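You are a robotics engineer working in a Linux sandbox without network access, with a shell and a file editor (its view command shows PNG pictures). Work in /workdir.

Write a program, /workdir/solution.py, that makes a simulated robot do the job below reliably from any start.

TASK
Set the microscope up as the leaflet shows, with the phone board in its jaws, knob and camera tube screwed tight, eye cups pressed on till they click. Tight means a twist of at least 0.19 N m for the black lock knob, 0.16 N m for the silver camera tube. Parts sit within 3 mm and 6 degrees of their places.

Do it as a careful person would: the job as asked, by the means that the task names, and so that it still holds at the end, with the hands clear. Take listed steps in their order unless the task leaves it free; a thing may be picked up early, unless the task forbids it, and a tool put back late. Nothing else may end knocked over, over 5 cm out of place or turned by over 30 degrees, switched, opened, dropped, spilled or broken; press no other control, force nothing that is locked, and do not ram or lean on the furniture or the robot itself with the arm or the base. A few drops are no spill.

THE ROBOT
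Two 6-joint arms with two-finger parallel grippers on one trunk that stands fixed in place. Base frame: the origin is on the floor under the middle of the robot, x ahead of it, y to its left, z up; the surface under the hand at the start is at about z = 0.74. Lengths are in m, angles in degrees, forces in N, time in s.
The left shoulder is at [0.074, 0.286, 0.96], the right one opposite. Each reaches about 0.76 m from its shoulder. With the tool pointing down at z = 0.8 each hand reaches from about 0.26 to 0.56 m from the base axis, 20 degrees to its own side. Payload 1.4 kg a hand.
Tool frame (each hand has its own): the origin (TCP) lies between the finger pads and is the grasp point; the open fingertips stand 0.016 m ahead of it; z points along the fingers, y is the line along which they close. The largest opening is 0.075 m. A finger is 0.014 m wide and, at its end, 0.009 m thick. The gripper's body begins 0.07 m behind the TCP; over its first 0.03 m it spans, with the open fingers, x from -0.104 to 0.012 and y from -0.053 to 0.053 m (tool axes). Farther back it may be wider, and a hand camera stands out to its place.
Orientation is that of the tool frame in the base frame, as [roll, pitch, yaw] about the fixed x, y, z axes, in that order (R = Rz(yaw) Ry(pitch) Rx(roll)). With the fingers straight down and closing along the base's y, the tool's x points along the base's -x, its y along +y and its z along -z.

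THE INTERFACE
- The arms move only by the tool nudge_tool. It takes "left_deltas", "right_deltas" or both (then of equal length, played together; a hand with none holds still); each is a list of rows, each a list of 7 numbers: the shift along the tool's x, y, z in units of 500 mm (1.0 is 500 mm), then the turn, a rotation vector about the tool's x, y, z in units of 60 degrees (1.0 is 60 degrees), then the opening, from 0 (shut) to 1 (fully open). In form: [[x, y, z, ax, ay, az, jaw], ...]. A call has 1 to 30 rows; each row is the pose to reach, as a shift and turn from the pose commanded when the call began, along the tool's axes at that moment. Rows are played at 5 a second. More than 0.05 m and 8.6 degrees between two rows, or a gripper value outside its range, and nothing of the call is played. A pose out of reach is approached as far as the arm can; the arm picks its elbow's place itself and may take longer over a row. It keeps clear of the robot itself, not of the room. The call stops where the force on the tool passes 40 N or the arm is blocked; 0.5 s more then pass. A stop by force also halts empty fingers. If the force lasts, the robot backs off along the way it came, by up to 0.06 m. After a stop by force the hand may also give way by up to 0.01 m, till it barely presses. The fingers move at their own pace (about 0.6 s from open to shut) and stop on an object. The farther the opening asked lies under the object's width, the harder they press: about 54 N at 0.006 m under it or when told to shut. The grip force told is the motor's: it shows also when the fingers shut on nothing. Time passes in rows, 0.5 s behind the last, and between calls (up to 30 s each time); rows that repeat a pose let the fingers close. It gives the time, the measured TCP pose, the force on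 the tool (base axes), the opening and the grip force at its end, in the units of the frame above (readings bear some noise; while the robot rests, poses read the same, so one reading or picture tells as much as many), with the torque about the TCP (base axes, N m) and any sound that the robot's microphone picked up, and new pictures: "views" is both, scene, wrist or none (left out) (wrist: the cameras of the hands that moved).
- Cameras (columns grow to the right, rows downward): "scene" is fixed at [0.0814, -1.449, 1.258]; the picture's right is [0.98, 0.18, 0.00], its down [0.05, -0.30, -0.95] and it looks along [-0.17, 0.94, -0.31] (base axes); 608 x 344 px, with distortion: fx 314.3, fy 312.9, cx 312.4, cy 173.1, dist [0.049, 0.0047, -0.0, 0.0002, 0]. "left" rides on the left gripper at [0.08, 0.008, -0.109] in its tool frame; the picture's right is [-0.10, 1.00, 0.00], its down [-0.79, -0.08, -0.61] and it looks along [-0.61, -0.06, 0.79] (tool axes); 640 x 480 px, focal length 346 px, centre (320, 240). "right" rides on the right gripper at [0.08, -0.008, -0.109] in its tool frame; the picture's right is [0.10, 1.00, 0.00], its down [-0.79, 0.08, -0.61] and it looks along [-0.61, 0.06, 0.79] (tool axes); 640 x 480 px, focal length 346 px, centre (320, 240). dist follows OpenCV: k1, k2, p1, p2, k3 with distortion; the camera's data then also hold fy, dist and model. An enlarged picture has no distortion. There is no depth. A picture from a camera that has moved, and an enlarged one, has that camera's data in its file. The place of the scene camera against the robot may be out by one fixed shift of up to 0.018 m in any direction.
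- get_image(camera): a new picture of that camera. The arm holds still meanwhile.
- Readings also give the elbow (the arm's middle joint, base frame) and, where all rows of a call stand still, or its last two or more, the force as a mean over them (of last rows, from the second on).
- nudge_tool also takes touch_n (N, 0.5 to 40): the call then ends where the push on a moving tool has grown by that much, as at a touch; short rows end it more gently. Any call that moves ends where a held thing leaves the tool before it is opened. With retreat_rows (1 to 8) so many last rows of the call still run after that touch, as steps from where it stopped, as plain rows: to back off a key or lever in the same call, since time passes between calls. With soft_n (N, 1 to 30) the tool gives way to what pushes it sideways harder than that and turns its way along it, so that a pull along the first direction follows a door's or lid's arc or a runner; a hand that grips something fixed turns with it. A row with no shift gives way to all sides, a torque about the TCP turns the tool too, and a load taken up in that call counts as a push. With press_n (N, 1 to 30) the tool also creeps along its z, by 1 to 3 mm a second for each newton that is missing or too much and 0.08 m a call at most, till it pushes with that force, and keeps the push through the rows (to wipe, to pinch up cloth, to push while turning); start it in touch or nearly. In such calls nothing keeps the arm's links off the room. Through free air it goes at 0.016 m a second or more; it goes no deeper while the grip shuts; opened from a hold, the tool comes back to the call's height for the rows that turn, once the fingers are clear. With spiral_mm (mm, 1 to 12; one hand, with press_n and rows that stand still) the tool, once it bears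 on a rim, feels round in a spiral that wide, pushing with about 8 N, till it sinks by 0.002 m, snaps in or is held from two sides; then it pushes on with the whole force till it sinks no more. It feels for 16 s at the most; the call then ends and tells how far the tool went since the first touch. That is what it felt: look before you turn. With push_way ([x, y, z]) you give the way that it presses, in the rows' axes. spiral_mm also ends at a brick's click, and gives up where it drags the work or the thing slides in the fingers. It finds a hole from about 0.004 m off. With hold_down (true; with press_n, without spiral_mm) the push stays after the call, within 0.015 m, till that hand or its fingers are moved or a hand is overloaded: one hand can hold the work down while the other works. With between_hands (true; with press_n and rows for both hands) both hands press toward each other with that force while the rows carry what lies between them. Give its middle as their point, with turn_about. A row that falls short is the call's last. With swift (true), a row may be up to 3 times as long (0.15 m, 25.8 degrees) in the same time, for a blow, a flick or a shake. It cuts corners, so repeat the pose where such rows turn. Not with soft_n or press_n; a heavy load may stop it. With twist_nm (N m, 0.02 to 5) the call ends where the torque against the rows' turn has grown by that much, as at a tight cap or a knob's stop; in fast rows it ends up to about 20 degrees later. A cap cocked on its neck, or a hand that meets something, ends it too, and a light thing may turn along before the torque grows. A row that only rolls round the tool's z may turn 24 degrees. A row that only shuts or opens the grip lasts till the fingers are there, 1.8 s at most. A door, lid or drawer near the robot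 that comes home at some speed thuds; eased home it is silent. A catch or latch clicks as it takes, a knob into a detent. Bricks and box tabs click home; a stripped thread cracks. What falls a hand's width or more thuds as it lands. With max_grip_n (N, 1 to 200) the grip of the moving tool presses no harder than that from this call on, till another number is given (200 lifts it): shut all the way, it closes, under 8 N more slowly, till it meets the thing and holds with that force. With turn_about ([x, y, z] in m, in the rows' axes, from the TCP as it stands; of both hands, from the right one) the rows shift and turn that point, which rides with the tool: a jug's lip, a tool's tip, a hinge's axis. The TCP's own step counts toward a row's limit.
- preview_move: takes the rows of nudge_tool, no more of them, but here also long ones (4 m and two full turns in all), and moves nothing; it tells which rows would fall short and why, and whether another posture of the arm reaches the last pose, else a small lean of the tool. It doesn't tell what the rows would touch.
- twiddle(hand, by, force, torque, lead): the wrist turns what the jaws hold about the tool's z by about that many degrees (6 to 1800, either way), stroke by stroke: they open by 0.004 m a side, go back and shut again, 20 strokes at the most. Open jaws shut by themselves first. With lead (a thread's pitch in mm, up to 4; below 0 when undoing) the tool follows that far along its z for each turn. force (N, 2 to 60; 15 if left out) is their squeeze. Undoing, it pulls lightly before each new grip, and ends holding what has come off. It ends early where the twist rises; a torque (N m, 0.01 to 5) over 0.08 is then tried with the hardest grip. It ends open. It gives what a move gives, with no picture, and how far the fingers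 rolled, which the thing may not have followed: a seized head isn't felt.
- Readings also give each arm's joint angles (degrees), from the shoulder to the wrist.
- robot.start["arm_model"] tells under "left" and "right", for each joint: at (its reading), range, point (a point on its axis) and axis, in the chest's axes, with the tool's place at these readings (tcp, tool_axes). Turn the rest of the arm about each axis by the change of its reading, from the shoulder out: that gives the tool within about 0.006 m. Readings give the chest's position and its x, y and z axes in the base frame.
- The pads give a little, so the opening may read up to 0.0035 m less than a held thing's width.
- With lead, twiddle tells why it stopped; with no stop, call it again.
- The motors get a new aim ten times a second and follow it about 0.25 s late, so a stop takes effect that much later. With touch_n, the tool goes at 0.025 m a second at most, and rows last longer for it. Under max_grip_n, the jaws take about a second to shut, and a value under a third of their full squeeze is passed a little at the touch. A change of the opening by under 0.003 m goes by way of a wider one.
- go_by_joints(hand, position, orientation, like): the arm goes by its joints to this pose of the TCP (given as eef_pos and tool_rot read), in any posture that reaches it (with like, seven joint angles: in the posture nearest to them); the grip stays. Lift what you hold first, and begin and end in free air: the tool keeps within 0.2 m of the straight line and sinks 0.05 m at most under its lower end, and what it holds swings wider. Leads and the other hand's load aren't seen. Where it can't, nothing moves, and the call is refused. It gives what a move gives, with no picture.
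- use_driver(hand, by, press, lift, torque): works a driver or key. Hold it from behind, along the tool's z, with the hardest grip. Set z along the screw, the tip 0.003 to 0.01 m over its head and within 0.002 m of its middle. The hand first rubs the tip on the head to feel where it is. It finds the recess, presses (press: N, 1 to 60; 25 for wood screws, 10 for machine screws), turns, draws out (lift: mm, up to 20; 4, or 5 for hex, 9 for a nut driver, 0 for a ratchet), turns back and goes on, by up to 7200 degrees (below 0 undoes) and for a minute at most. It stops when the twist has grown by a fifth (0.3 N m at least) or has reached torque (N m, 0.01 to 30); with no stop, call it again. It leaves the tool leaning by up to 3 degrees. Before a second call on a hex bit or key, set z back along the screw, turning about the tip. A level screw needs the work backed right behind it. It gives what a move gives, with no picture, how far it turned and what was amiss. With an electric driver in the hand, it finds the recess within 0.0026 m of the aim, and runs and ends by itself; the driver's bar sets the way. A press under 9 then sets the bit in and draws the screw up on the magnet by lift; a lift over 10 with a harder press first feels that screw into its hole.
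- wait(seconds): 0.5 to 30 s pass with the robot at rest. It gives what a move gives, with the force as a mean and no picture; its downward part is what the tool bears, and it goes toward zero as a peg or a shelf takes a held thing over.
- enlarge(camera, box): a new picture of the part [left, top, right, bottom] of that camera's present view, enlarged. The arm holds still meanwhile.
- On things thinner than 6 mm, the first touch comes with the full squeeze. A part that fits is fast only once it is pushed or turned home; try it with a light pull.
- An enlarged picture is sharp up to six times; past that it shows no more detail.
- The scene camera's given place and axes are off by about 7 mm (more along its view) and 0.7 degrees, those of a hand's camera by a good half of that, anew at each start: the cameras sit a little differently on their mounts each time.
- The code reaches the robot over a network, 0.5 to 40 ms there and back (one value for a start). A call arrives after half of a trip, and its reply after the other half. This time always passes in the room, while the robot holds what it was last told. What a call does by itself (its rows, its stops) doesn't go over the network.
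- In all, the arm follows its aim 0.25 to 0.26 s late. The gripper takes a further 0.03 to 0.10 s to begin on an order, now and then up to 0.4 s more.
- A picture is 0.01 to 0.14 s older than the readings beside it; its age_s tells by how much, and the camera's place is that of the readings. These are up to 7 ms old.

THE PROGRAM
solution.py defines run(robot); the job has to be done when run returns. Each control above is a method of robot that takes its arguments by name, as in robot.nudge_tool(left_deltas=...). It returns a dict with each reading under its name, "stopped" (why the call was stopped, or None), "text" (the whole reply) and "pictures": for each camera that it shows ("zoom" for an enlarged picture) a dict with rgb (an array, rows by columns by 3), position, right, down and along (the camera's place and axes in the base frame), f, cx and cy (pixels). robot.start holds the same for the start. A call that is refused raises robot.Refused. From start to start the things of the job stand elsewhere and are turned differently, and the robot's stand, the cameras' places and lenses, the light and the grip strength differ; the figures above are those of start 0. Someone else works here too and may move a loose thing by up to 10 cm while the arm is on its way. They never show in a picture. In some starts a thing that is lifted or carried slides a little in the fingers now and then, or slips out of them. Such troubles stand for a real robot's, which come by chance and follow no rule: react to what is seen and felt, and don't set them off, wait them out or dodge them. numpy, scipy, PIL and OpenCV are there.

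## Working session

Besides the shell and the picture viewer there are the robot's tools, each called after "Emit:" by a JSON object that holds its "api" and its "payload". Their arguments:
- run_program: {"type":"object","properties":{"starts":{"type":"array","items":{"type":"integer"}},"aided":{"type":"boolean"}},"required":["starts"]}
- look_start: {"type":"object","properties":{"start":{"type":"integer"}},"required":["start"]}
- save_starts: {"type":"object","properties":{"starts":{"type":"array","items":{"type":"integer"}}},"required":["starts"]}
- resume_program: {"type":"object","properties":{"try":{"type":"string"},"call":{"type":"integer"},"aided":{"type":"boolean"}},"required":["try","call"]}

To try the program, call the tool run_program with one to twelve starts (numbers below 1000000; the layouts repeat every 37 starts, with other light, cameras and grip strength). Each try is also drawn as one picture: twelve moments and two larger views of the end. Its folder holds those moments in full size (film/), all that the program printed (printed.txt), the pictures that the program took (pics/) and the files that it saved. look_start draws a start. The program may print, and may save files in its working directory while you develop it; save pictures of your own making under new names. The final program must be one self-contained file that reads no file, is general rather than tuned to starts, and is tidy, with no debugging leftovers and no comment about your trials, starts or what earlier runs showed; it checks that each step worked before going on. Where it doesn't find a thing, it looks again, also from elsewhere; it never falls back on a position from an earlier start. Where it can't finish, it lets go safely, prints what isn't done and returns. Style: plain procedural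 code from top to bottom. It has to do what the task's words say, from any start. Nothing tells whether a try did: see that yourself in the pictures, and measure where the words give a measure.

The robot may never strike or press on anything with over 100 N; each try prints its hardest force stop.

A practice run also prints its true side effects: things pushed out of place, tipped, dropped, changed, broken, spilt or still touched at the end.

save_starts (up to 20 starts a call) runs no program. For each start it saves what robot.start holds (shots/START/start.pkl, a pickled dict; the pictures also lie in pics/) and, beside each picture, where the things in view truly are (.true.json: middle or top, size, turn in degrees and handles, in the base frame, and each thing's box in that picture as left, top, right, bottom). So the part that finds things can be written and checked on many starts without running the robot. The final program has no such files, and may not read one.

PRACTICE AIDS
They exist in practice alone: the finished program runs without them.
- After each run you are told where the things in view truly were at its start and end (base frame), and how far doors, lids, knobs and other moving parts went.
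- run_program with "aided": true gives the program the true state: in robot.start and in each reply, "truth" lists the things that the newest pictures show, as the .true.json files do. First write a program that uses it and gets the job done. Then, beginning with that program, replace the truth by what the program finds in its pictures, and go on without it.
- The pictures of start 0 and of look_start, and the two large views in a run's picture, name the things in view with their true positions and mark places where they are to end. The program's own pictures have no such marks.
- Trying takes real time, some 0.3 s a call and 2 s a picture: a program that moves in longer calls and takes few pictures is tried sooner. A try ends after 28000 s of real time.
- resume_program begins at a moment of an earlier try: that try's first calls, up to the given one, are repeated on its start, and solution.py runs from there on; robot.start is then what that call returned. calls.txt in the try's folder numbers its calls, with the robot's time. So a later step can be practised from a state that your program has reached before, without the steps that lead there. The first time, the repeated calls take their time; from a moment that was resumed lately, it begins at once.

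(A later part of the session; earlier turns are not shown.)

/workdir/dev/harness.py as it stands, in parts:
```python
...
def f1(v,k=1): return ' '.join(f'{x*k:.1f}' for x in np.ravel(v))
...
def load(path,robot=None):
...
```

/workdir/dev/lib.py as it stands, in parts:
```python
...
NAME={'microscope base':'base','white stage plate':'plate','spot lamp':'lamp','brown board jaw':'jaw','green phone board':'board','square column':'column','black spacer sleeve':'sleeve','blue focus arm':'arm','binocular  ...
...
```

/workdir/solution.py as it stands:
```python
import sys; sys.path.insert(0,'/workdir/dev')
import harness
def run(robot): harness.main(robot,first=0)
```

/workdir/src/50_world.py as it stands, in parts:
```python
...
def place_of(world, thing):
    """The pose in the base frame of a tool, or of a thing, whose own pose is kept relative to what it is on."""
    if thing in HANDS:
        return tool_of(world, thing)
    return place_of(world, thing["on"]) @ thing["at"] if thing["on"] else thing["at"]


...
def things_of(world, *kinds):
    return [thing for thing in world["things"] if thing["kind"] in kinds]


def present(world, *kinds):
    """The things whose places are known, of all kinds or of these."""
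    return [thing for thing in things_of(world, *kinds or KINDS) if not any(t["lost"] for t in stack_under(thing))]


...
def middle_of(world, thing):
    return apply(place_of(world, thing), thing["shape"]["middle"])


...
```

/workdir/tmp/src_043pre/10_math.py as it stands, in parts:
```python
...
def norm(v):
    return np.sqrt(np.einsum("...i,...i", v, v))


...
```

```bash
cd /workdir && sed -n 1,400p src/70_plan.py
```

```text
# ----------------------------------------------------------------------------------------------
# Planning: room for the arm, ways through the air, grasps, and stops on the way to change the grip
# ----------------------------------------------------------------------------------------------

OPENING = 0.075
PARK = np.array([-62.0, -38.0, 135.0, 22.0, 90.0, 0.0])
TRUNK = [block(132, 422, 0, 852, "black"), drum(42, 835, 1700, "black", mm(-30))] + \
    [drum(57, 835, 1015, "black", mm(48, y)) for y in (300, -300)]
# Rows of balls (x, y, z, radius, the finger that it goes with) round the left hand, which the robot keeps off its trunk.
GUARD_BALLS = np.vstack([np.linspace((110, -9, -123, 28, 0), (108, 26, -124, 28, 0), 3)] + [
    np.linspace(*ends, 4) * [1, side, 1, 1, side] for side in (1, -1) for ends in (
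        ((-65, 10, -86, 81, 0), (-31, 11, -77, 81, 0)), ((-67, 37, -117, 54, 0), (-20, 36, -117, 54, 0)),
        ((-9, 1, 22, 37, 1), (7, 27, -62, 37, 1)), ((-87, 19, -53, 48, 1), (-1, 14, -24, 48, 1)))])
# Balls (link, x, y, z, radius) that enclose the arm, the gripper's body and the camera.
ARM_BALLS = [(1, 0, 0, z, 55) for z in (130, 200, 264)] + [(2, x, 0, 60, 50) for x in (60, 120, 180, 245)] + \
    [(4, 0, 0, z, 42) for z in (0, 35)] + [(6, -44, 0, z, 40) for z in (-130, -105)] + \
    [(6, x, y, -82, 24) for x in (-84, -58, -32, -7) for y in (-38, -13, 13, 38)] + \
    [(6, x, y, -66, 6) for x in (-101, 9) for y in (-54, 54)] + [(6, 80, 0, -114, 28), (6, 50, 0, -122, 20), (6, 20, 0, -125, 20)]
# The room that a finger takes up: at each z of the tool, how far back along x it reaches and how thick it is.
FINGER_STEPS = ((16.3, -7, 7), (10, -7, 8), (4.6, -36, 9), (-4, -36, 9), (-13.3, -51, 15), (-23, -51, 16), (-33.7, -74, 21), (-48, -88, 22), (-60, -88, 22))
# Where the fingers may close on a thing: a pose between them whose y is the line of closing, the width and a price.
ACROSS = turn("z", 90)
GRIPS = {
    "plate": [(mm(z=8), 56, 0)],
    "jaw": [(mm(-3, 0, 19), 46, 0), (mm(3, 0, 20), 46, 0.4), (mm(z=15.5) @ ACROSS, 20, 0.2), (mm(-3, 0, 23) @ ACROSS, 14, 0.6)],
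    "board": [(mm(-2, 0, 1.5), 36, 0), (mm(-5, 0, 4), 35.5, 7)],
    "lamp": [(mm(z=z) @ line, 18, 0) for z in (38, 29) for line in (mm(), ACROSS)] + [(LAMP_HEAD @ mm(z=-7), 16, 0.8)],
    "column": [(mm(z=z) @ line, width, price) for z, price in ((122, 0), (85, 0.2)) for line, width in ((mm(), 24), (ACROSS, 30))],
    "sleeve": [(mm(z=36), 40, 0), (mm(z=36) @ ACROSS, 46, 0)],
    "arm": [(mm(z=38), 40.2, 0)] + [(mm(0, y, 11) @ ACROSS, 30, price) for y, price in ((-33, 0.3), (-38, 0.3), (-49, 1.5), (-58, 3))],
    "knob": [(mm(z=13), 36.6, 0)],
    "body": [(mm(0, y, z) @ ACROSS, 56, 0.025 * y) for y, z in ((0, 72), (10, 72), (22, 72), (29, 76))],
    "tube": [(mm(z=21), 33.8, 0)],
    "camera": [(mm(z=41), 42, 0)],
    "eyepiece": [(mm(z=38), 30, 0)],
    "cup": [(mm(z=11), 34, 0)],
}
BACK_OFF = 0.045
NEVER = 1e3
# A way to have a thing at a station: with which hand and grasp, whether that is the present hold, and if its room is checked.
LINK = np.dtype([("stop", int), ("hand", int), ("grasp", int), ("tool", float, (4, 4)), ("width", float), ("opening", float),
                 ("price", float), ("held", bool), ("skewed", bool), ("sure", bool)])


def reading_for(world, hand, tools):
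    """The joint readings at which the tool truly has these poses."""
    q = joints_for(hand, inverse(seat_of(world, hand)) @ tools)
    return q - joint_errors(world, hand, np.median(q.reshape(-1, 6), 0))


def frames_at(world, hand, q):
    """The true frames of the links and the tool at these joint readings."""
    return seat_of(world, hand) @ np.array(link_frames(hand, q + joint_errors(world, hand, np.median(q.reshape(-1, 6), 0))))


def held_by(world, hand):
    return next((thing for thing in world["things"] if thing["on"] == hand), None)


def loose_width(width):
    return np.minimum(width + 0.016, OPENING)


@functools.cache
def finger_points():
    """Points on the skin of the shut fingers, and to which side each goes as they open."""
    points = np.array([(x, y, z) for z, back, thick in FINGER_STEPS for y in (0.6, thick)
                       for x in np.linspace(back, 6.5, int((6.5 - back) / 15) + 2)]) * MM
    return np.vstack([points, points * [1, -1, 1]]), np.repeat([[0, 0.5, 0], [0, -0.5, 0]], len(points), 0)


def hand_balls(widths):
    """Centres in the tool's frame and radii of all that moves with the tool, at each of these openings."""
    points, sides = finger_points()
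    balls = np.array([b[1:] for b in ARM_BALLS if b[0] == 6]) * MM
    centres = np.vstack([points, balls[:, :3]]) + np.reshape(widths, (-1, 1, 1)) * np.vstack([sides, 0 * balls[:, :3]])
    return centres, np.r_[np.clip(-0.06 * points[:, 2], 0, 0.003), balls[:, 3] + 0.003]


def arm_balls(frames, widths, carried=None):
    """Centres in the base frame and radii for the whole arm, with points of a carried thing, in many postures."""
    centres, radii = hand_balls(widths)
    links = [b for b in ARM_BALLS if b[0] < 6]
    parts = [apply(frames[b[0]], np.array([b[1:4]]) * MM) for b in links] + [apply(frames[6], centres)]
    radii = np.r_[[b[4] * MM + 0.005 for b in links], radii]
    if carried is not None:
        parts.append(apply(frames[6], carried))
        radii = np.r_[radii, np.zeros(len(carried))]
    return np.concatenate(parts, 1), radii


def trunk_room(hand, q, widths):
    """How far the hand keeps out of the zone round the trunk that the robot does not let it enter."""
    tools = forward(hand, q)
    room, some = np.full(len(q), 0.1), np.flatnonzero(tools[:, 0, 3] < 0.4)
    centres = GUARD_BALLS[:, :3] * MM + np.broadcast_to(widths, len(q))[some, None, None] * np.outer(GUARD_BALLS[:, 4], [0, 0.5, 0])
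    distances = solid_distance({"solids": [piece["solid"] for piece in TRUNK]}, apply(tools[some], centres * [1, SIDE[hand], 1]))
    room[some] = (distances - GUARD_BALLS[:, 3] * MM).min(1, initial=0.1)
    return room


def rooms_at(world, hand, q, widths, without=None, carried=None, far=0.04, other_at=PARK):
    """How far, in each of many postures, the arm keeps from the things, from the lowest height allowed and from the trunk."""
    centres, radii = arm_balls(frames_at(world, hand, q), widths, carried)
    spots, sizes = centres.reshape(-1, 3), np.tile(radii, len(q))
    room = np.full(len(spots), far)
    low, high = np.float32(spots.T - sizes - far), np.float32(spots.T + sizes + far)

    def within(points, margin=0.0):
        (x0, y0, _), (x1, y1, z1) = np.float32(points.min(0) - margin), np.float32(points.max(0) + margin)
        return np.flatnonzero((low[2] < z1) & (high[0] > x0) & (low[0] < x1) & (high[1] > y0) & (low[1] < y1))

    others, other_radii = arm_balls(frames_at(world, HANDS[hand == "left"], other_at[None]), OPENING)
    near = within(others[0], 0.11)
    for centre, size in zip(others[0, other_radii > 0.03], other_radii[other_radii > 0.03]) if len(near) else ():
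        room[near] = np.minimum(room[near], norm(spots[near] - centre) - sizes[near] - size - 0.05)
    for thing in present(world):
        if thing is not without and thing["on"] not in HANDS:
            at, shape = place_of(world, thing), thing["shape"]
            near = within(apply(at, shape["corners"]))
            if len(near):
                room[near] = np.minimum(room[near], solid_distance(shape, apply(inverse(at), spots[near])) - sizes[near])
    trunk = trunk_room(hand, q, widths)
    return np.c_[room.reshape(len(q), -1).min(1), (centres[..., 2] - radii).min(1) - world["floor"], np.where(trunk > 0, 3 * trunk, trunk)]


def room_at(*where, **options):
    return rooms_at(*where, **options).min(1)


def carried_points(world, hand):
    thing = held_by(world, hand)
    return thing and apply(thing["at"], thing["shape"]["skin"][:150])


def rows_between(hand, a, b, step=0.03, angle=6.5):
    """Postures on the straight line in joint space from one posture to another, a row's length apart."""
    tools = forward(hand, np.linspace(a, b, 13))
    steps = inverse(tools[:-1]) @ tools[1:]
    count = 12 * max(norm(steps[:, :3, 3]).max() / step, angle_of(steps).max() / angle)
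    return np.linspace(a, b, int(count) + 2)[1:]


def find_route(world, hand, goal):
    """Rows from the present posture to the goal by way of two raised postures, with as much room as can be had."""
    start, width, carried = world[hand]["read"], world[hand]["width"], carried_points(world, hand)
    width = max(width, world[hand]["jaw"] * OPENING)
    room_for = functools.partial(rooms_at, world, hand, widths=width, carried=carried, other_at=world[HANDS[hand == "left"]]["read"])
    ends = room_for(np.array([start, goal]))
    tips = forward(hand, np.array([start, goal]))[:, :3, 3]

    def leg(a, b):
        if np.abs(a - b).max() < 0.01:
            return 0.0
        q = rows_between(hand, a, b, 0.012, 4)
        gone = norm(forward(hand, q)[:, None, :3, 3] - tips)
        room = room_for(q)
        wanted = np.minimum((ends - 0.002 + 0.25 * gone[..., None]).min(1), 0.035)
        return len(q) + 4e3 * max((wanted - room).max(), 0) + NEVER * (room < np.minimum(wanted, 0.008) - 0.003).any()

    usual = np.array([(0, -up, fold, up - fold, 0, 0) for up, fold in
                      ((0, 0), (5, 0), (12, 0), (25, 0), (40, 15), (65, 30), (0, -15), (-10, -40))])
    varied = np.random.default_rng(0).normal([0, -8, -18, 10, 0, 0], [12, 14, 18, 20, 15, 25], (32, 6))
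    best = (NEVER, None)
    for lifts in (usual, np.vstack([usual, varied])):
        outs, ins = (np.clip(q + lifts, np.minimum(JOINT_LOW + 4, q), np.maximum(JOINT_HIGH - 4, q)) for q in (start, goal))
        firsts, lasts = [leg(start, q) for q in outs], [leg(q, goal) for q in ins]
        for least, i, j in sorted((firsts[i] + lasts[j], i, j) for i in range(len(lifts)) for j in range(len(lifts)))[:150]:
            if least + len(rows_between(hand, outs[i], ins[j], 0.012, 4)) < best[0]:
                best = min(best, (least + leg(outs[i], ins[j]), [start, outs[i], ins[j], goal]), key=lambda pair: pair[0])
        if best[1]:
            return np.vstack([goal[None][:0]] + [rows_between(hand, a, b) for a, b in zip(best[1], best[1][1:]) if np.abs(a - b).max() > 0.01])
    return None


def own_room(shape, tools, openings, backs):
    """How far the hand keeps from a thing at tool poses in the thing's frame, and so far back from them."""
    centres, radii = hand_balls(openings)
    radii[:len(finger_points()[0])] = 0
    return np.min([(solid_distance(shape, apply(tools @ shift(z=-back), centres)) - radii).min(1) for back in backs], 0)


@functools.cache
def grasps_of(kind):
    """Tool poses in a thing's frame at which the hand can hold it, with their widths and prices."""
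    tools, widths, prices = [], [], []
    for grip, width, price in GRIPS[kind]:
        for flip in (0, 180)[:1 + (KINDS[kind][1] == 1)]:
            for short, extra in ((0, 0), (5, 0.15), (9, 0.4), (11.5, 0.7), (13.5, 1.2)):
                tools.append(grip @ turn("z", flip) @ turn("y", np.arange(0, 360, 7.5)) @ mm(z=-short))
                widths += [width * MM] * 48
                prices += [price + extra] * 48
    tools, widths, prices = np.concatenate(tools), np.array(widths), np.array(prices)
    room = own_room(shape_of(kind), tools, loose_width(widths), (0, 0.015, 0.03))
    free = (own_room(shape_of(kind), tools, widths, [0]) > 0) & (room > 0.0035)
    return tools[free], widths[free], (prices + np.maximum(1.4 - 200 * room, 0))[free]


def station(at, host=None, travel=0.0, way=UP, toll=0.0, twist=0):
    """A place to leave a thing: its pose, what it goes into, how deep, the way out, a price, and a turn due there."""
    return {"at": at, "host": host, "travel": travel, "way": way, "toll": toll, "twist": twist}


def posture_price(world, hand, tools, mass, least_slack):
    """A price for tool poses by how near they bring the arm to its limits and how far they lean under this load."""
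    q = reading_for(world, hand, tools)
    slack = slack_of(q)
    price = 3 / np.maximum(slack, 0.5) + 0.6 * (1 + tools[..., 2, 2]) + 0.012 * np.maximum(55 - q[..., 2], 0)
    strain = mass * norm(tools[..., :2, 2])
    price += 10 * strain ** 2 + NEVER * (strain > 0.46)
    for failed in world[hand]["failures"]:
        price += 5 * np.exp(-(norm(q - failed) / 12) ** 2) + np.exp(-(norm(q - failed) / 40) ** 2)
    return np.where(slack > least_slack, price, NEVER)


def within_reach(world, thing, **fields):
    """Makes links of these tool poses, for each hand those that it can reach."""
    links, found = np.zeros(len(fields["tool"]), LINK), []
    for name, values in fields.items():
        links[name] = values
    for h, hand in enumerate(HANDS):
        some = links[norm(links["tool"][:, :3, 3] - shoulder_of(hand)[:3, 3]) < 0.8]
        if len(some):
            some["hand"] = h
            some["price"] += posture_price(world, hand, some["tool"], KINDS[thing["kind"]][2], np.where(some["held"], 1.5, 3.5))
            found.append(some[some["price"] < NEVER])
    return found


def links_at(world, thing, stops, first, grasps, widths):
    """All ways in which a hand can reach the thing at the stations from the first on, if only the table were there.

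    Where it has to go into something, it costs more if its foot is out of the camera's sight."""
    if len(stops) == first:
        return []
    poses = np.array([stop["at"] for stop in stops[first:]])[:, None] @ likenesses(thing["kind"])
    levels, which = np.unique(poses[..., 2, :].reshape(-1, 4).round(4), axis=0, return_inverse=True)
    heights = np.einsum("li,gij->lgj", levels, grasps)
    centres, radii = hand_balls(widths + 0.008)
    lowest = (np.einsum("lgi,gbi->lgb", heights[..., :3], centres) - radii).min(2) + heights[..., 3]
    spot, grasp = np.nonzero(((lowest > TABLE - 0.002) & (heights[..., 2] < 0.2))[which.ravel()])
    stop, width = first + spot // poses.shape[1], widths[grasp]
    hosted = np.array([each["host"] is not None for each in stops])[stop]
    feet = inverse(grasps @ mount_of(world, "left"))[grasp, :3, 3]
    return within_reach(world, thing, stop=stop, grasp=grasp, tool=poses.reshape(-1, 4, 4)[spot] @ grasps[grasp], width=width,
                        price=4.0 * hosted * (np.abs(feet[:, 1]) > 0.6 * feet[:, 2]),
                        opening=np.where(hosted, width + 0.008, loose_width(width)),
                        held=(thing["on"] in HANDS) & (grasp == len(grasps) - 1))


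def over_table(tools, widths):
    """Whether the hand clears the table at these tool poses."""
    centres, radii = hand_balls(0)
    spread = np.r_[np.ones(len(finger_points()[0])), np.zeros(len(radii) - len(finger_points()[0]))] * np.sign(centres[0, :, 1])
    lowest = tools[:, 2, :3] @ centres[0].T + np.outer(tools[:, 2, 1] * widths / 2, spread) - radii
    return lowest.min(1) + tools[:, 2, 3] > TABLE + 0.0015


def skewed_links(world, thing, grasps, widths, count=40000):
    """Ways to take a thing that lies awkwardly: the fingers come a little aside or askew, and square it as they shut."""
    shape, at, rng = thing["shape"], place_of(world, thing), np.random.default_rng(0)
    squares = likenesses(thing["kind"])[:, None] @ grasps
    spot, grasp = rng.choice(np.argwhere((at @ squares)[..., 2, 2] < -0.5), count).T
    skews = rng.uniform(-1, 1, (3, count)) * rng.uniform(0.3, 1, (3, count))
    aside, lean, spin = skews * np.array([5, 6, 6] if thing["sunk"] else [5, 28, 35])[:, None]
    tools = at @ squares[spot, grasp] @ mm(aside, 0, 8) @ turn("x", lean) @ turn("z", spin) @ mm(z=-8)
    free = over_table(tools, widths[grasp] + 0.008)
    links = np.concatenate([np.zeros(0, LINK)] + within_reach(world, thing, grasp=grasp[free], tool=tools[free], width=widths[grasp[free]],
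                                                              price=3 + 3 * (skews[:, free] ** 2).sum(0), skewed=True))
    links = links[rng.permutation(len(links))[:5000]]
    tools, margin = inverse(at) @ links["tool"], rng.uniform(3, 6, len(links))
    x, y, z = np.moveaxis(apply(inverse(tools), shape["skin"]), -1, 0) / MM
    between = (z < 19) & (x < 9) & (x > np.interp(z, *np.array(FINGER_STEPS)[::-1, :2].T) - 3)
    low, high = y.min(1, initial=0, where=between), y.max(1, initial=0, where=between)
    tools = tools @ mm(y=(low + high) / 2)
    links["tool"], links["opening"] = at @ tools, np.maximum((high - low) * MM, links["width"]) + 2 * margin * MM
    links["price"] += 6 / margin
    return links[(links["opening"] <= OPENING) & (own_room(shape, tools, links["opening"], (0, 0.015)) > 0.0025)]


def room_prices(world, thing, hand, stops, links):
    """Prices for how tight it is for the hand to come to these links' poses, to grip or let go, and to leave.

    What is still ahead needs room to spare, since the thing will not lie just as planned."""
    outs = np.array([stops[k]["way"] * (stops[k]["travel"] + 0.02) for k in links["stop"]])
    twists = np.array([stops[k]["twist"] for k in links["stop"]])
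    tools, widths, wide, lenience = links["tool"], links["width"], links["opening"], 0.002 * links["held"] + 0.0005 * (links["stop"] == 0)
    moves = [(tools, wide, 0.0015), (tools, widths - 0.0015, 0.0012), (pose(None, outs) @ tools, widths, 0.005),
             (tools @ shift(z=-BACK_OFF), wide, 0.005)]
    if twists.any():
        seats = np.array([stops[k]["at"] for k in links["stop"]])
        moves.append((seats @ turn("z", -twists) @ inverse(seats) @ tools, wide, 0.0015))
    prices, narrow = np.zeros(len(links)), np.zeros(len(links), bool)
    for poses, openings, least in moves:
        some = np.flatnonzero(prices < NEVER)
        if len(some):
            q = reading_for(world, hand, poses[some])
            room = room_at(world, hand, q, openings[some], thing, far=0.012) + lenience[some]
            prices[some] += np.where((room > least) & (slack_of(q) > 2 - 600 * lenience[some]), 0.002 / np.maximum(room, 0.001) - 1 / 6, NEVER)
            narrow[some] |= (room < least + 0.001) | (slack_of(q) < 4.5)
    return np.maximum(prices, 0) + 4 * narrow * (lenience == 0)


def room_round(world, thing, points):
    """How far points are from all things on the bench but this one."""
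    room = np.full(points.shape[:-1], 0.15)
    for other in present(world):
        if other is not thing and other["on"] not in HANDS:
            room = np.minimum(room, solid_distance(other["shape"], apply(inverse(place_of(world, other)), points.reshape(-1, 3))).reshape(room.shape))
    return room


def unease(places):
    """How awkward places are for the arms: near the trunk, or far from both shoulders."""
    reach = np.minimum(*(norm(places[..., :2] - shoulder_of(hand)[:2, 3]) for hand in HANDS))
    return np.maximum(0.33 - places[..., 0], 0) + np.maximum(reach - 0.44, 0)


def free_spots(world, thing, count):
    """Roomy and handy places on the table, and some on the tray."""
    spots = np.stack(np.meshgrid(np.arange(0.26, 0.62, 0.015), np.arange(world["right end"], 0.48, 0.015), [TABLE + 0.003]), -1).reshape(-1, 3)
    spots = spots[table_room(world, spots) > min(thing["shape"]["radius"], 0.045) + 0.025]
    radius, room, chosen = thing["shape"]["radius"], room_round(world, thing, spots), []
    worth = np.where(room > 0.5 * radius + 0.012, np.minimum(room, radius + 0.05) - 0.4 * unease(spots), -np.inf)
    while len(chosen) < count and worth.max() > -1:
        chosen.append([*spots[worth.argmax(), :2], TABLE])
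        worth[norm(spots - chosen[-1]) < 0.08] = -np.inf
    on_tray = [(x, y, 21) for x in (-50, 50) for y in (-42, 44)] if radius < 0.055 else [(0, -40, 21), (0, 40, 21)]
    return chosen + [spot for tray in present(world, "tray") for spot in apply(tray["at"], np.array(on_tray) * MM)]


def resting_stations(world, thing, count=7):
    """Where a thing can be set down to take it anew: on free table, on the tray or in one of its holes, or on its stand."""
    kind, shape, stops = thing["kind"], thing["shape"], []
    spins, spots = turn("z", np.arange(0, 360 / KINDS[kind][1], 30)), free_spots(world, thing, count)
    for rest, firmness in zip(*rest_poses(kind)):
        if spots and (kind in TOP_HEAVY or rest[2, 2] > 0.999):
            poses = (pose(None, spots)[:, None] @ spins @ rest).reshape(-1, 4, 4)
            room = room_round(world, thing, apply(shift(z=0.007) @ poses, shape["skin"][:80])).min(1)
            stops += [station(at, toll=2 + 10 / (firmness + 2) + 0.5 * (at[2, 3] - rest[2, 3] > TABLE + 0.01)) for at in poses[room > 0.005]]
    for tray in present(world, "tray"):
        for kinds, at, _, foot in TRAY_HOLES:
            seat = tray["at"] @ mm(*at, foot + 5)
            if kind in kinds and kind == "lamp" and room_round(world, thing, apply(seat, [[0, 0, 0.04], [0, 0, 0.06]])).min() > 0.025:
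                stops += [station(seat @ turn("z", spin), tray, (16 - foot) * MM, toll=4.5) for spin in (0, 90, 180, 270)]
    for stand in present(world, "stand") if kind == "board" else ():
        stops += [station(stand["at"] @ mm(z=STAND_HEIGHT) @ turn("z", spin), toll=3) for spin in range(0, 360, 15)]
    for stop, before in itertools.product(stops, thing["left at"]):
        stop["toll"] += 4 * (norm(stop["at"][:3, 3] - before[:3, 3]) < 0.03 and angle_of(inverse(before) @ stop["at"]) < 20)
    return stops


def without_parts(world, *kept):
    """The world as it would be if the loose parts, but for these, were not there."""
    return dict(world, things=[t for t in world["things"] if t["fitted"] or t["kind"] not in GRIPS or any(t is k for k in kept)])


def least_prices(links, holds, at_stops, at_holds, tolls, grip_prices):
    """Spreads prices from stations to holds and from holds to stations; tolls are due on the way through either."""
    for _ in range(5):
        np.minimum.at(at_holds, holds, (at_stops + tolls)[links["stop"]] + links["price"])
        np.minimum.at(at_stops, links["stop"], (at_holds + grip_prices)[holds] + links["price"])
    return at_stops, at_holds


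def cheapest_chain(world, thing, stops, ends, links, grip_prices, pushy):
    """The cheapest chain of stations and holds that leads to one of the stations 1 to ends.

    Only links that may matter are checked for room. Gives the links that are left, those of the chain and its price."""
    held, prices, batch = thing["on"] in HANDS, np.tile(grip_prices, 2), 60
    tolls = np.array([stop["toll"] * (k > ends) for k, stop in enumerate(stops)])
    while True:
        k, holds = links["stop"], links["hand"] * len(grip_prices) + links["grasp"]
        from_stops, from_holds, to_stops, to_holds = (np.full(n, NEVER) for n in (len(stops), len(prices)) * 2)
        from_stops[0], from_holds[holds[links["held"]]], to_stops[1:1 + ends] = NEVER * held, 0, 0
        least_prices(links, holds, from_stops, from_holds, tolls, prices)
        least_prices(links, holds, to_stops, to_holds, tolls, prices)
        taking, leaving = from_stops[k] + to_holds[holds], from_holds[holds] + to_stops[k]
        totals = links["price"] + tolls[k] + prices[holds] + np.minimum(taking, leaving)
        order = np.argsort(totals)[:(totals < NEVER).sum()]
        starts = order[links["held"][order] if held else k[order] == 0]
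        if not len(starts):
            return links, None, NEVER
        chain = np.r_[starts[0], np.flatnonzero(totals < totals[starts[0]] + 1e-6)]
        if links["sure"][chain].all():
            return links, links[chain], totals[starts[0]]
        unsure, batch = order[~links["sure"][order]], min(2 * batch, 1000)
        unsure = np.r_[unsure[k[unsure] <= ends][:batch], unsure[k[unsure] > ends][:batch // 2]]
        for h, hand in enumerate(HANDS):
            if len(some := unsure[links["hand"][unsure] == h]):
                extra = room_prices(world, thing, hand, stops, links[some])
                if pushy and (extra >= NEVER).any():
                    extra[extra >= NEVER] = 8 + room_prices(without_parts(world), thing, hand, stops, links[some[extra >= NEVER]])
                links["price"][some] += extra
        links["sure"][unsure] = True
        links = links[links["price"] < NEVER]
```

```bash
cd /workdir && sed -n 400,440p src/70_plan.py; cat dev/lg.py; cat dev/sim.py | head -60; cat dev/ed.py
```

```text
def next_move(world, thing, goals, pushy=False):
    """What to do next to bring a thing to one of the goals: hand, station, tool pose and so on, or None.

    Stops on the way, and then skewed grips, are thought of only if there is no good way without them.
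    A pushy plan takes it that loose parts can be moved out of its way."""
    grasps, widths, grip_prices = grasps_of(thing["kind"])
    held = thing["on"] in HANDS
    if held:
        grasps, widths, grip_prices = np.vstack([grasps, inverse(thing["at"])[None]]), np.r_[widths, thing["width"]], np.r_[grip_prices, 0]
    stops, links = [station(place_of(world, thing), travel=thing["sunk"])] + goals, np.zeros(0, LINK)
    for stage, good_enough in enumerate((5, 17, NEVER)):
        first = len(stops) * stage
        if stage == 1:
            stops += resting_stations(world, thing)
        if stage < 2:
            links = np.concatenate([links, *links_at(world, thing, stops, max(first, held), grasps, widths)])
        elif not held:
            links = np.concatenate([links, skewed_links(world, thing, grasps, widths)])
        links = links[~links["held"] | (links["hand"] == (thing["on"] == "right"))]
        links, chain, price = cheapest_chain(world, thing, stops, len(goals), links, grip_prices, pushy)
        if price < good_enough + 9 * pushy and chain is not None:
            link = chain[0]
            squares = stops[link["stop"]]["at"] @ likenesses(thing["kind"]) @ grasps[link["grasp"]]
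            return {"hand": HANDS[link["hand"]], "station": stops[link["stop"]], "price": price, "chain": chain, "stops": stops,
                    "square": squares[angle_of(inverse(link["tool"]) @ squares).argmin()],
                    **{name: link[name] for name in ("tool", "width", "opening", "skewed")}}
    return None


def shove_ways(world, thing):
    """The shifts over the table that are free for a thing, and how much room and ease it gains by each."""
    at = place_of(world, thing)
    points, centre = apply(at, thing["shape"]["skin"][:120]), apply(at, thing["shape"]["centre"])
    ways = (turn("z", np.arange(0, 360, 15.0))[:, None, :3, 0] * np.array([[0.025], [0.045], [0.07], [0.11]])).reshape(-1, 3)
    paths = shift(*np.moveaxis(ways[:, None] * np.linspace(0, 1, 7)[:, None], -1, 0))
    room, ends = room_round(world, thing, apply(paths, points + 0.004 * UP)), centre + ways
    gain = np.minimum(room[:, -1], 0.045).mean(1) - 0.5 * unease(ends) - 0.05 * norm(ways) + world["dice"].normal(0, 0.002, len(ways))
    gain -= np.minimum(room[0, 0], 0.045).mean() - 0.5 * unease(centre)
    room = room.min(2)
    free = (gain > -0.008) & (room.min(1) > np.minimum(room[:, 0], 0.002) - 0.002) & (ends[:, 1] > min(centre[1], world["right end"])) & \
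"""lg.py RUN [from_call] [to_call] : compact log"""
import sys,re
L=open(f'/workdir/runs/{sys.argv[1]}/log.txt').read().split('\n'); a=int(sys.argv[2]) if len(sys.argv)>2 else 0; b=int(sys.argv[3]) if len(sys.argv)>3 else 1e9
out=[];last=None;n=0
for l in L:
    m=re.match(r'\[(\d+) (\d+)s\] +(.*)',l)
    if m: n=int(m[1]); t=m[3].replace('np.float64','').replace("'",'')
    if not a<=n<=b: continue
    if not m: out.append(l[:200]); continue
    k=t.split(' ')[0]
    if k in('twist','h','trim','line_up','jaws','grip') and out: 
        out[-1]+=(' '+t.split(' ',1)[1] if k==last and k in('twist','h') else ' | '+t)
    else: out.append(f'{n} {t[:200]}')
    last=k
print('\n'.join(out))
"""sim.py STATE.. : kinematic dry run of all steps (no pictures, no physics)"""
import sys; sys.path.insert(0,'/workdir/dev')
from harness import *
import harness
def install(seed=0,verbose=False):
    rng=np.random.default_rng(seed); S={'rows':0,'calls':0,'log':[],'want':0.,'strokes':0,'picks':0}
    G['SOFTNESS']=np.zeros(6); G['lag_of']=lambda w,h,q:np.zeros(6); G['learn_lag']=lambda *a:None; G['learn_droop']=lambda *a:None
    def note(*a):
        S['log'].append(' '.join(map(str,a)))
        if verbose: print(*a,flush=True)
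    def play(w,h,aims,**o):
        aims=np.vstack([*aims]); S['rows']+=len(aims); S['calls']+=1
        if (aims<JOINT_LOW-[50,0,20,0,15,0]).any() or (aims>JOINT_HIGH+[50,0,0,0,15,0]).any(): note('LIMIT',sys._getframe(2).f_code.co_name,f1(aims[slack_of(aims).argmin()]))
        w[h]['aim']=w[h]['read']=aims[-1]
        w[h]['width']=max(w[h]['jaw']*OPENING,S['want'] if w[h]['jaw']==0 else 0)
        return {'stopped':None}
    def jump(w,h,q): w[h].update(aim=q,read=q,adrift=False)
    G['play']=play; G['jump']=jump; G['press']=lambda w,*a:w.update(clicked=True)
    G['take_view']=lambda w,h:None
    def jiggle(w,t,a,b): 
        m=pose(None,middle_of(w,t)); t['at']=m@shift(*rng.normal(0,a*MM,2))@turn('z',rng.normal(0,b))@inverse(m)@t['at']
    def look_at(w,h,*things):
        for t in things:
            if not t['on']: jiggle(w,t,.7,1)
        return {'fit':1,'surprise':0,'length':100}
    G['look_at']=look_at
    def check_grip(w,t,*o,fresh=False):
        if fresh: t['at']=mm(rng.normal(0,.8),0,rng.normal(0,.8))@turn('y',rng.normal(0,1))@t['at']
        return True
    G['check_grip']=check_grip
    def rr(w,t,h,tool,opening): S['want']=GRIPS[t['kind']][0][1]*MM if t['kind'] in THREADS else S['want']
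    wrap('reach_round',None,rr)
    def pp(w,t,m):
        S['want']=m['width']
        if m['skewed']: note('skew',f1(angle_of(inverse(m['square'])@m['tool'])))
    wrap('pick_up',None,pp)
    def a_set(r,w,t,*a):
        if t['kind']!='board': t['at']=shift(z=floor_at(w,t['at'][None,:3,3])[0]-apply(t['at'],t['shape']['points'])[:,2].min())@t['at']
    wrap('set_down',a_set)
    def twist_on(w,h,r,seat): S['strokes']+=1; return float(S['strokes']%3==0 or sys._getframe(1).f_code.co_name=='tighten')
    G['twist_on']=twist_on
    def fa(w,t):
        if np.allclose(t['at'],np.eye(4)): raise Trouble('no way: unknown')
        t['lost']=False; jiggle(w,t,2,15)
    G['find_again']=fa
    def a_move(r,w,t,g,*a,**k):
        if verbose: sys.stdout.write(' '.join(map(str,(' MOVE',t['kind'],r and (r['hand'],round(float(r['price']),1),'goal' if any(r['station'] is x for x in g) else f1(r['station']['at'][:2,3],1e3),'tilt',round(float(angle_between(r['tool'][:3,2],-UP))),'rest',round(float(angle_between(r['station']['at'][:3,2],UP)))),f'{time.time()-S["t"]:.1f}s\n'))).replace("'",''))
    wrap('next_move',a_move,lambda *a,**k:S.update(t=time.time()))
    wrap('pick_up',lambda *a:S.update(picks=S['picks']+1))
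    wrap('shove',lambda r,w,t:note('SHOVE' if r else 'noshove',t['kind'],f1(middle_of(w,t)[:2],1e3))); wrap('change_seats',lambda r,*a:r and note('SWAP')); wrap('release',None,lambda *a:note('RELEASE'))
    wrap('put_aside',None,lambda w,t,*a:note('ASIDE',t['kind']))
    wrap('best_stroke',lambda r,w,t,*a:len(r[1])<20 and note('stroke',len(r[1]),'t%d'%angle_between(r[1][0][:3,2],-UP)))
    import builtins
    G['print']=lambda *a:note(str(a[0])[14:34])
    return S
def dry(w,S,steps=range(99),keep=None):
    out=[]
    for i,step in enumerate(STEPS):
        n=S['picks']; S['log'].clear(); t0=time.time()
        if keep and steps==range(99): dump(w,f'/workdir/tmp/{keep}_{i}')
import os,sys
def sub(p,a,b):
    p=os.path.join('/workdir',p); s=open(p).read()
    if s.count(a)<1: print('NOT FOUND',p,a[:70]); sys.exit(1)
    open(p,'w').write(s.replace(a,b))
def cut(p,a,b,new):
    p=os.path.join('/workdir',p); s=open(p).read(); i=s.index(a); j=s.index(b,i+1) if b else len(s)
    open(p,'w').write(s[:i]+new+s[j:])
```

```bash
cd /workdir && grep -a -n -E "STATE s11|STATE s12|FAILED" runs/043_start12/log.txt; awk '/STATE s11/{f=1} f' runs/043_start12/log.txt | cut -c1-190 | head -150
```

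```text
1529:[1631 5063s] STATE s11 after camera
1873:[2054 6636s] STATE s12 after eyepiece
[1631 5063s] STATE s11 after camera
[1631 5064s] MOVE eyepiece ('left', np.float64(3.8), '327.8 432.0 rest 0', 'tilt', 15, '-42.0 31.6 119.4 36.8 75.4 72.4')
[1635 5079s]  look eyepiece 0.73/1.2 [0.9 -2.4 -0.1 | 0.1 0.0 -0.1] err 8.2 2.1 0.1
[1636 5082s]  follow 37.0 off(world) -2.3 -1.2 -1.3 ang 0.2 F -0.7 0.6 0.9
[1637 5083s]  trim -1.1 1.1 -0.1
[1638 5085s]  jaws 28.3 58.2
[1639 5088s]  follow 30.0 off(world) -0.8 -0.9 -1.0 ang 0.3 F 0.3 0.2 -3.1
[1640 5091s]  grip ('0.81', 'slid', '1.8')
[1640 5091s]  look eyepiece 0.80/0.6 [-0.3 0.6 0.2 | 0.1 0.0 0.0] err 8.1 2.1 0.4
[1640 5091s] MOVE eyepiece ('left', np.float64(3.72), '335.0 -173.6 rest 0', 'tilt', 15, '68.0 64.7 55.4 55.7 102.4 -107.7')
[1644 5112s]  grip ('0.81', 'slid', '0.2')
[1644 5112s]  look 
[1645 5117s]  follow 23.0 off(world) -0.8 0.7 2.0 ang 0.2 F 0.7 -0.8 3.2
[1646 5118s]  jaws 41.3 0.0
[1647 5120s]  follow 45.0 off(world) -0.1 2.0 -3.2 ang 0.8 F 0.6 0.9 -2.4
[1648 5122s]  look eyepiece 0.73/0.6 [0.2 0.3 0.2 | 0.2 0.2 -0.2] err 7.6 1.8 -0.0
[1648 5123s] MOVE eyepiece ('right', np.float64(0.9), '335.4 -172.2 rest 0', 'tilt', 22, '28.7 20.6 128.9 26.9 110.1 73.1')
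[1653 5142s]  look eyepiece 0.78/1.0 [0.7 -1.6 0.0 | 0.2 -0.1 0.5] err 9.3 1.5 0.0
[1654 5144s]  follow 37.0 off(world) -0.6 0.4 -1.1 ang 0.1 F -0.1 1.4 2.0
[1655 5146s]  jaws 28.0 57.8
[1656 5149s]  follow 30.0 off(world) -3.1 -1.6 -2.2 ang 0.8 F 0.0 -0.5 -3.6
[1657 5151s]  grip ('0.82', 'slid', '1.4')
[1657 5151s]  look eyepiece 0.82/0.9 [0.1 0.4 0.1 | 0.9 -0.2 0.0] err 9.1 2.5 0.6
[1657 5151s] MOVE eyepiece ('right', np.float64(0.27), 'goal', 'tilt', 24, '14.7 38.5 59.6 62.7 77.0 41.2')
[1659 5160s]  grip ('0.81', 'slid', '0.2')
[1659 5161s]  look base 0.38/1.1 err 10.9 3.1 -0.2 ; body 0.59/0.8 ; arm 0.60/0.9 ; column None
[1660 5163s]  line_up miss 0.49
[1662 5170s]  follow 11.0 off(world) -1.3 -0.1 3.4 ang 0.2 F 4.4 0.2 1.6
[1662 5170s]  h 12.0
[1662 5170s]  h 12.0
[1663 5174s]  follow 16.0 off(world) -0.8 -1.3 5.3 ang 0.3 F 6.8 0.2 3.8
[1663 5174s]  h -0.8
[1664 5177s]  jaws 41.3 0.1
[1665 5178s]  follow 45.0 off(world) -0.5 -0.0 -3.7 ang 0.9 F -0.2 1.2 -3.0
[1666 5181s]  look eyepiece 0.79/0.4 [-0.0 -0.2 0.1 | 0.7 -0.1 -0.0] err 9.2 2.5 0.8
[1666 5182s] MOVE eyepiece ('right', np.float64(1.05), '342.5 -30.0 rest 0', 'tilt', 38, '35.7 25.7 128.5 -2.1 63.9 -35.0')
[1668 5191s]  look eyepiece 0.77/1.2 [1.3 -0.8 -0.2 | -0.3 -0.0 0.2] err 9.4 2.3 0.0
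[1669 5194s]  follow 37.0 off(world) -1.3 -0.9 -1.6 ang 0.2 F -1.6 -2.8 2.8
[1670 5195s]  jaws 28.1 57.9
[1671 5197s]  follow 30.0 off(world) -1.6 -1.6 -3.3 ang 0.7 F 0.1 -0.8 -3.3
[1672 5199s]  grip ('0.80', 'slid', '2.3')
[1672 5200s]  look eyepiece 0.78/1.3 [0.1 -0.5 0.4 | -1.3 -0.1 0.0] err 9.8 1.4 1.0
[1672 5200s] MOVE eyepiece ('right', np.float64(0.36), 'goal', 'tilt', 33, '17.8 41.2 57.3 50.6 88.7 44.8')
[1674 5211s]  grip ('0.76', 'slid', '0.5')
[1674 5211s]  look base None ; body 0.65/1.4 ; arm None
[1676 5215s]  line_up miss 1.23
[1678 5223s]  follow 11.0 off(world) 3.0 -7.4 9.9 ang 1.7 F 7.3 -0.3 4.7
[1678 5223s]  h 21.5
[1679 5226s]  follow 15.0 off(world) -1.4 -0.9 -4.7 ang 0.7 F -8.6 -1.9 -3.2
[1680 5229s]  grip ('0.78', 'slid', '0.4')
[1680 5229s]  look base None ; body 0.64/0.4 ; arm None
[1681 5232s]  line_up miss 0.96
[1683 5240s]  follow 11.0 off(world) 3.5 -5.9 10.6 ang 1.5 F 5.6 0.4 5.0
[1683 5240s]  h 21.6
[1684 5243s]  follow 14.8 off(world) -1.3 -1.0 -4.2 ang 0.5 F -7.8 -2.6 -4.4
[1689 5266s]  line_up miss 7.58
[1691 5275s]  follow 11.0 off(world) 3.5 -7.8 9.6 ang 2.1 F 7.0 -0.5 5.0
[1691 5275s]  h 21.5
[1692 5279s]  follow 15.2 off(world) -1.3 -1.9 -4.1 ang 0.6 F -8.8 -1.8 -4.2
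[1693 5282s]  grip ('0.77', 'slid', '0.4')
[1693 5282s]  look base None ; body 0.65/0.5 ; arm None
[1698 5294s]  line_up miss 2.26
[1700 5304s]  follow 11.0 off(world) -1.2 -2.0 9.1 ang 0.5 F 7.0 0.5 5.8
[1700 5304s]  h 18.0
[1701 5308s]  follow 18.3 off(world) -1.1 -2.2 -4.0 ang 0.6 F -8.4 -1.8 -4.8
[1702 5312s]  line_up miss 0.84
[1704 5322s]  follow 11.0 off(world) 3.6 -5.1 10.6 ang 1.5 F 7.9 0.2 5.2
[1704 5322s]  h 21.2
[1705 5326s]  follow 15.2 off(world) -1.7 -1.2 -3.7 ang 0.5 F -7.8 -1.2 -3.7
[1706 5329s]  grip ('0.79', 'slid', '0.5')
[1706 5329s]  look base None ; body 0.67/0.6 ; arm None
[1708 5335s]  line_up miss 1.12
[1710 5343s]  follow 11.0 off(world) 2.9 -4.8 11.4 ang 1.7 F 6.0 -0.4 5.0
[1710 5343s]  h 21.8
[1711 5347s]  follow 14.5 off(world) -1.7 -1.4 -4.5 ang 0.6 F -8.6 -0.8 -4.4
[1716 5368s]  line_up miss 6.65
[1718 5375s]  follow 11.0 off(world) 2.7 -5.5 10.3 ang 1.9 F 7.6 -1.4 4.2
[1718 5375s]  h 21.1
[1719 5378s]  follow 15.2 off(world) -0.6 -2.7 -3.6 ang 0.5 F -7.2 0.0 -2.8
[1719 5378s] PRINT Trying again: the eyepiece did not go in.
[1719 5378s] FIND AGAIN base
[1723 5396s]  look base 0.71/0.6 err 9.6 4.0 -0.2
[1723 5396s] MOVE eyepiece ('right', np.float64(0.55), 'goal', 'tilt', 51, '11.6 34.9 75.7 27.3 59.9 7.3')
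[1727 5413s]  grip ('0.76', 'slid', '0.7')
[1727 5414s]  look base None ; body 0.66/1.9 ; arm None
[1732 5425s]  line_up miss 3.83
[1734 5434s]  follow 11.0 off(world) 6.8 -0.5 14.0 ang 2.5 F 5.1 -1.8 6.4
[1734 5434s]  h 22.7
[1735 5438s]  follow 15.7 off(world) -0.9 -1.0 -4.9 ang 0.5 F -7.0 0.4 -2.4
[1736 5440s]  grip ('0.76', 'slid', '1.2')
[1736 5441s]  look base None ; body 0.58/2.3 ; arm None ; column None
[1740 5450s]  line_up miss 0.80
[1742 5459s]  follow 11.0 off(world) 7.5 -3.4 11.3 ang 2.1 F 5.6 -2.1 5.5
[1742 5459s]  h 21.5
[1743 5463s]  follow 16.1 off(world) 0.2 -1.0 -3.8 ang 0.4 F -5.1 0.0 -1.8
[1748 5481s]  line_up miss 4.70
[1750 5490s]  follow 11.0 off(world) 6.7 -7.1 9.7 ang 2.1 F 5.2 -2.8 5.7
[1750 5490s]  h 21.6
[1751 5494s]  follow 15.8 off(world) -0.2 -1.9 -3.6 ang 0.3 F -8.5 0.3 -3.2
[1752 5496s]  grip ('0.76', 'slid', '1.2')
[1752 5497s]  look base None ; body 0.63/1.3 ; arm None
[1756 5506s]  line_up miss 1.07
[1758 5513s]  follow 11.0 off(world) -2.9 1.5 -2.8 ang 0.7 F 3.8 0.3 1.3
[1758 5513s]  h 5.5
[1758 5513s]  h 5.5
[1759 5517s]  follow 9.5 off(world) 0.2 -2.3 4.8 ang 0.7 F 2.1 -4.0 8.0
[1759 5517s]  h -0.6
[1760 5520s]  jaws 41.1 0.1
[1761 5522s]  follow 45.0 off(world) 0.3 -1.7 -4.7 ang 0.6 F 6.6 1.3 0.4
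[1762 5525s]  look eyepiece 0.75/1.3 [0.7 0.3 1.0 | 0.1 1.3 0.8] err 8.2 2.4 2.6
[1762 5526s] MOVE eyepiece ('right', np.float64(1.43), '573.3 -81.4 rest 26', 'tilt', 56, '14.7 26.2 93.1 7.9 75.4 23.0')
[1764 5532s]  look eyepiece 0.62/1.2 [0.7 0.7 -0.4 | 0.4 -0.2 0.2] err 8.6 3.3 2.3
[1765 5534s]  follow 37.0 off(world) -2.1 0.5 -2.3 ang 0.5 F -5.7 -2.0 -0.4
[1766 5535s]  trim -0.9 0.5 -0.8
[1767 5538s]  jaws 28.6 57.6
[1768 5546s]  follow 52.0 off(world) 1.2 -3.3 -4.4 ang 0.7 F -0.5 0.4 -3.2
[1769 5548s]  grip ('0.69', 'slid', '0.6')
[1769 5549s]  look eyepiece 0.70/0.5 [-0.5 -0.1 0.2 | -0.1 0.3 0.0] err 7.8 2.2 2.3
[1769 5549s] MOVE eyepiece ('right', np.float64(0.43), 'goal', 'tilt', 57, '15.2 26.0 94.2 5.8 75.5 23.1')
[1771 5553s]  grip ('0.72', 'slid', '0.2')
[1771 5554s]  look body None ; arm None
[1776 5564s]  line_up miss 1.23
[1778 5571s]  follow 11.0 off(world) 2.6 -2.6 8.4 ang 1.2 F -1.1 -2.2 5.0
[1778 5571s]  h 18.1
[1779 5575s]  follow 18.2 off(world) -1.1 -0.9 -5.4 ang 0.5 F -0.7 0.8 -4.0
[1780 5577s]  grip ('0.72', 'slid', '0.2')
[1780 5578s]  look body None ; arm None
[1783 5584s]  line_up miss 1.18
[1785 5592s]  follow 11.0 off(world) 7.0 -4.0 9.2 ang 2.0 F 1.0 -2.2 3.3
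[1785 5592s]  h 20.0
[1786 5597s]  follow 17.4 off(world) -0.8 -1.2 -5.8 ang 0.5 F 0.4 -0.4 -4.0
[1788 5603s]  line_up miss 1.02
[1790 5608s]  follow 11.0 off(world) 2.9 -1.8 7.2 ang 1.1 F -0.5 -1.5 3.7
[1790 5608s]  h 16.6
[1791 5613s]  follow 19.7 off(world) -1.4 -1.2 -6.2 ang 0.8 F -0.5 1.1 -4.2
[1792 5616s]  grip ('0.71', 'slid', '0.2')
[1792 5616s]  look body None ; arm None
[1793 5619s]  line_up miss 0.87
[1795 5624s]  follow 11.0 off(world) 3.6 -2.9 7.7 ang 1.1 F -1.3 -2.4 3.7
[1795 5624s]  h 17.7
[1796 5628s]  follow 18.7 off(world) -0.2 -1.8 -5.1 ang 0.6 F -1.2 0.4 -3.2
[1797 5630s]  line_up miss 1.03
[1799 5636s]  follow 11.0 off(world) 6.6 -4.3 9.5 ang 2.1 F 0.8 -2.6 3.7
[1799 5636s]  h 20.3
[1800 5641s]  follow 16.9 off(world) -2.1 -1.6 -5.4 ang 0.5 F -1.2 0.5 -3.8
[1801 5644s]  grip ('0.73', 'slid', '0.3')
[1801 5644s]  look body None ; arm None
[1804 5651s]  line_up miss 0.29
[1806 5657s]  follow 11.0 off(world) 6.1 -3.7 9.6 ang 1.9 F 0.8 -2.3 3.4
[1806 5657s]  h 20.1
```

```bash
cd /workdir && cat > tmp/t1.py <<'E'
import sys; sys.path.insert(0,'/workdir/dev')
from harness import *
for s in (12,2,13,14,15,18):
    T=pickle.load(open(f'runs/043_start{s}/truth.pkl','rb'))
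    n,w=load(f'runs/043_start{s}/s13.pkl')
    base=present(w,'base')[0]
    print(s)
    tb=[t for (k,i),t in T.items() if NAME.get(k)=='base'][0]
    d0=middle_of(w,base)-tb['centre']
    for (k,i),t in T.items():
        kind=NAME.get(k)
        if kind in('base','column','arm','body','tube','eyepiece','cup'):
            th=min(things_of(w,kind),key=lambda u:norm(middle_of(w,u)-t['centre']-d0))
            at=place_of(w,th)
            print('  ',kind,f1(middle_of(w,th)-t['centre']-d0,1e3),{a:b for a,b in t.items() if a in('turn','yaw','tilt','turn_deg')},f1(np.degrees(np.arctan2(at[1,0],at[0,0]))))
print(t)
E
python tmp/t1.py
```

```text
12
   base 0.0 0.0 0.0 {'yaw': 11.0, 'tilt': 0} 11.3
   column -1.5 0.2 0.0 {'yaw': 11.0, 'tilt': 1} 11.0
   arm -1.3 0.2 1.2 {'yaw': 11.0, 'tilt': 1} 11.1
   body -0.5 -1.2 1.7 {'yaw': 12.0, 'tilt': 1} 11.6
   eyepiece -1.0 -1.4 1.4 {'yaw': 56.0, 'tilt': 26} 11.8
   eyepiece -0.6 -0.5 1.1 {'yaw': 64.0, 'tilt': 26} 11.7
   cup 0.2 -1.0 1.6 {'yaw': -160.0, 'tilt': 26} 11.7
   cup -1.2 -1.0 1.8 {'yaw': -83.0, 'tilt': 26} 11.7
   tube -0.9 -0.8 0.1 {'yaw': -89.0, 'tilt': 1} 11.6
2
   base 0.0 0.0 0.0 {'yaw': -89.0, 'tilt': 0} -89.7
   column 0.4 -0.6 -0.2 {'yaw': -89.0, 'tilt': 1} -89.8
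   arm 1.3 0.6 1.0 {'yaw': -89.0, 'tilt': 1} -89.8
   body 0.5 0.9 1.3 {'yaw': -89.0, 'tilt': 1} -90.4
   eyepiece -0.3 1.2 1.0 {'yaw': -80.0, 'tilt': 26} -90.3
   eyepiece 0.9 1.2 0.8 {'yaw': 157.0, 'tilt': 26} -90.5
   cup -0.3 2.2 1.2 {'yaw': 96.0, 'tilt': 26} -90.3
   tube 1.2 -0.3 -0.1 {'yaw': -98.0, 'tilt': 1} -90.3
13
   base 0.0 0.0 0.0 {'yaw': -94.0, 'tilt': 0} -94.8
   column 1.1 0.4 -0.2 {'yaw': -94.0, 'tilt': 1} -94.6
   arm 1.2 0.9 1.1 {'yaw': -94.0, 'tilt': 1} -95.0
   body -0.0 1.1 1.0 {'yaw': -95.0, 'tilt': 1} -95.4
   eyepiece 0.6 2.4 0.5 {'yaw': -138.0, 'tilt': 26} -95.4
   eyepiece 0.4 2.3 0.5 {'yaw': 2.0, 'tilt': 26} -95.5
   cup 0.8 2.7 0.8 {'yaw': 97.0, 'tilt': 26} -95.4
   cup 1.7 1.7 0.7 {'yaw': 73.0, 'tilt': 26} -95.5
   tube 0.9 1.2 -0.7 {'yaw': 168.0, 'tilt': 1} -95.4
14
   base 0.0 0.0 0.0 {'yaw': -121.0, 'tilt': 0} -122.3
   column -0.8 -1.1 -0.1 {'yaw': -121.0, 'tilt': 1} -122.4
   arm -0.4 0.5 0.9 {'yaw': -121.0, 'tilt': 1} -122.4
   body 0.3 1.2 0.9 {'yaw': -122.0, 'tilt': 1} -123.0
   eyepiece 1.4 1.8 0.6 {'yaw': -124.0, 'tilt': 26} -123.1
   eyepiece 0.3 2.8 0.7 {'yaw': -75.0, 'tilt': 26} -123.1
   cup 1.4 1.6 0.8 {'yaw': -139.0, 'tilt': 26} -123.1
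   tube 0.8 -0.1 -2.7 {'yaw': 144.0, 'tilt': 1} -122.8
15
   base 0.0 0.0 0.0 {'yaw': -92.0, 'tilt': 0} -91.9
   column 0.4 1.0 -0.2 {'yaw': 88.0, 'tilt': 1} -92.0
   arm -0.1 0.8 0.5 {'yaw': -92.0, 'tilt': 1} -92.2
   body -0.8 0.1 0.6 {'yaw': -93.0, 'tilt': 1} -92.9
   eyepiece -1.0 0.5 0.2 {'yaw': 89.0, 'tilt': 26} -92.9
   eyepiece -0.1 0.5 0.3 {'yaw': -50.0, 'tilt': 26} -92.9
   cup -0.8 0.2 0.5 {'yaw': -93.0, 'tilt': 26} -92.8
   tube -0.2 1.1 -0.9 {'yaw': -108.0, 'tilt': 1} -92.8
   cup -368.8 -351.8 226.5 {'yaw': -123.0, 'tilt': 0} -92.8
18
   base 0.0 0.0 0.0 {'yaw': -90.0, 'tilt': 0} -89.5
   column 0.5 0.1 -0.0 {'yaw': -90.0, 'tilt': 1} -89.6
   arm 1.2 1.2 1.0 {'yaw': -90.0, 'tilt': 1} -89.8
   body -0.9 -0.3 1.2 {'yaw': -91.0, 'tilt': 1} -90.0
   eyepiece -0.7 -0.1 0.9 {'yaw': -80.0, 'tilt': 26} -90.0
   eyepiece -0.3 -0.0 0.9 {'yaw': 140.0, 'tilt': 26} -90.1
   cup 0.2 0.0 1.0 {'yaw': -3.0, 'tilt': 26} -90.0
   cup -0.2 0.1 1.2 {'yaw': -78.0, 'tilt': 26} -90.1
   tube -285.2 -391.9 178.2 {'yaw': -39.0, 'tilt': 0} -90.0
{'name': 'silver camera tube', 'centre': [0.645, 0.286, 0.757], 'size': [0.034, 0.034, 0.034], 'yaw': -39.0, 'tilt': 0, 'foot_top_z': [0.74, 0.774]}
```

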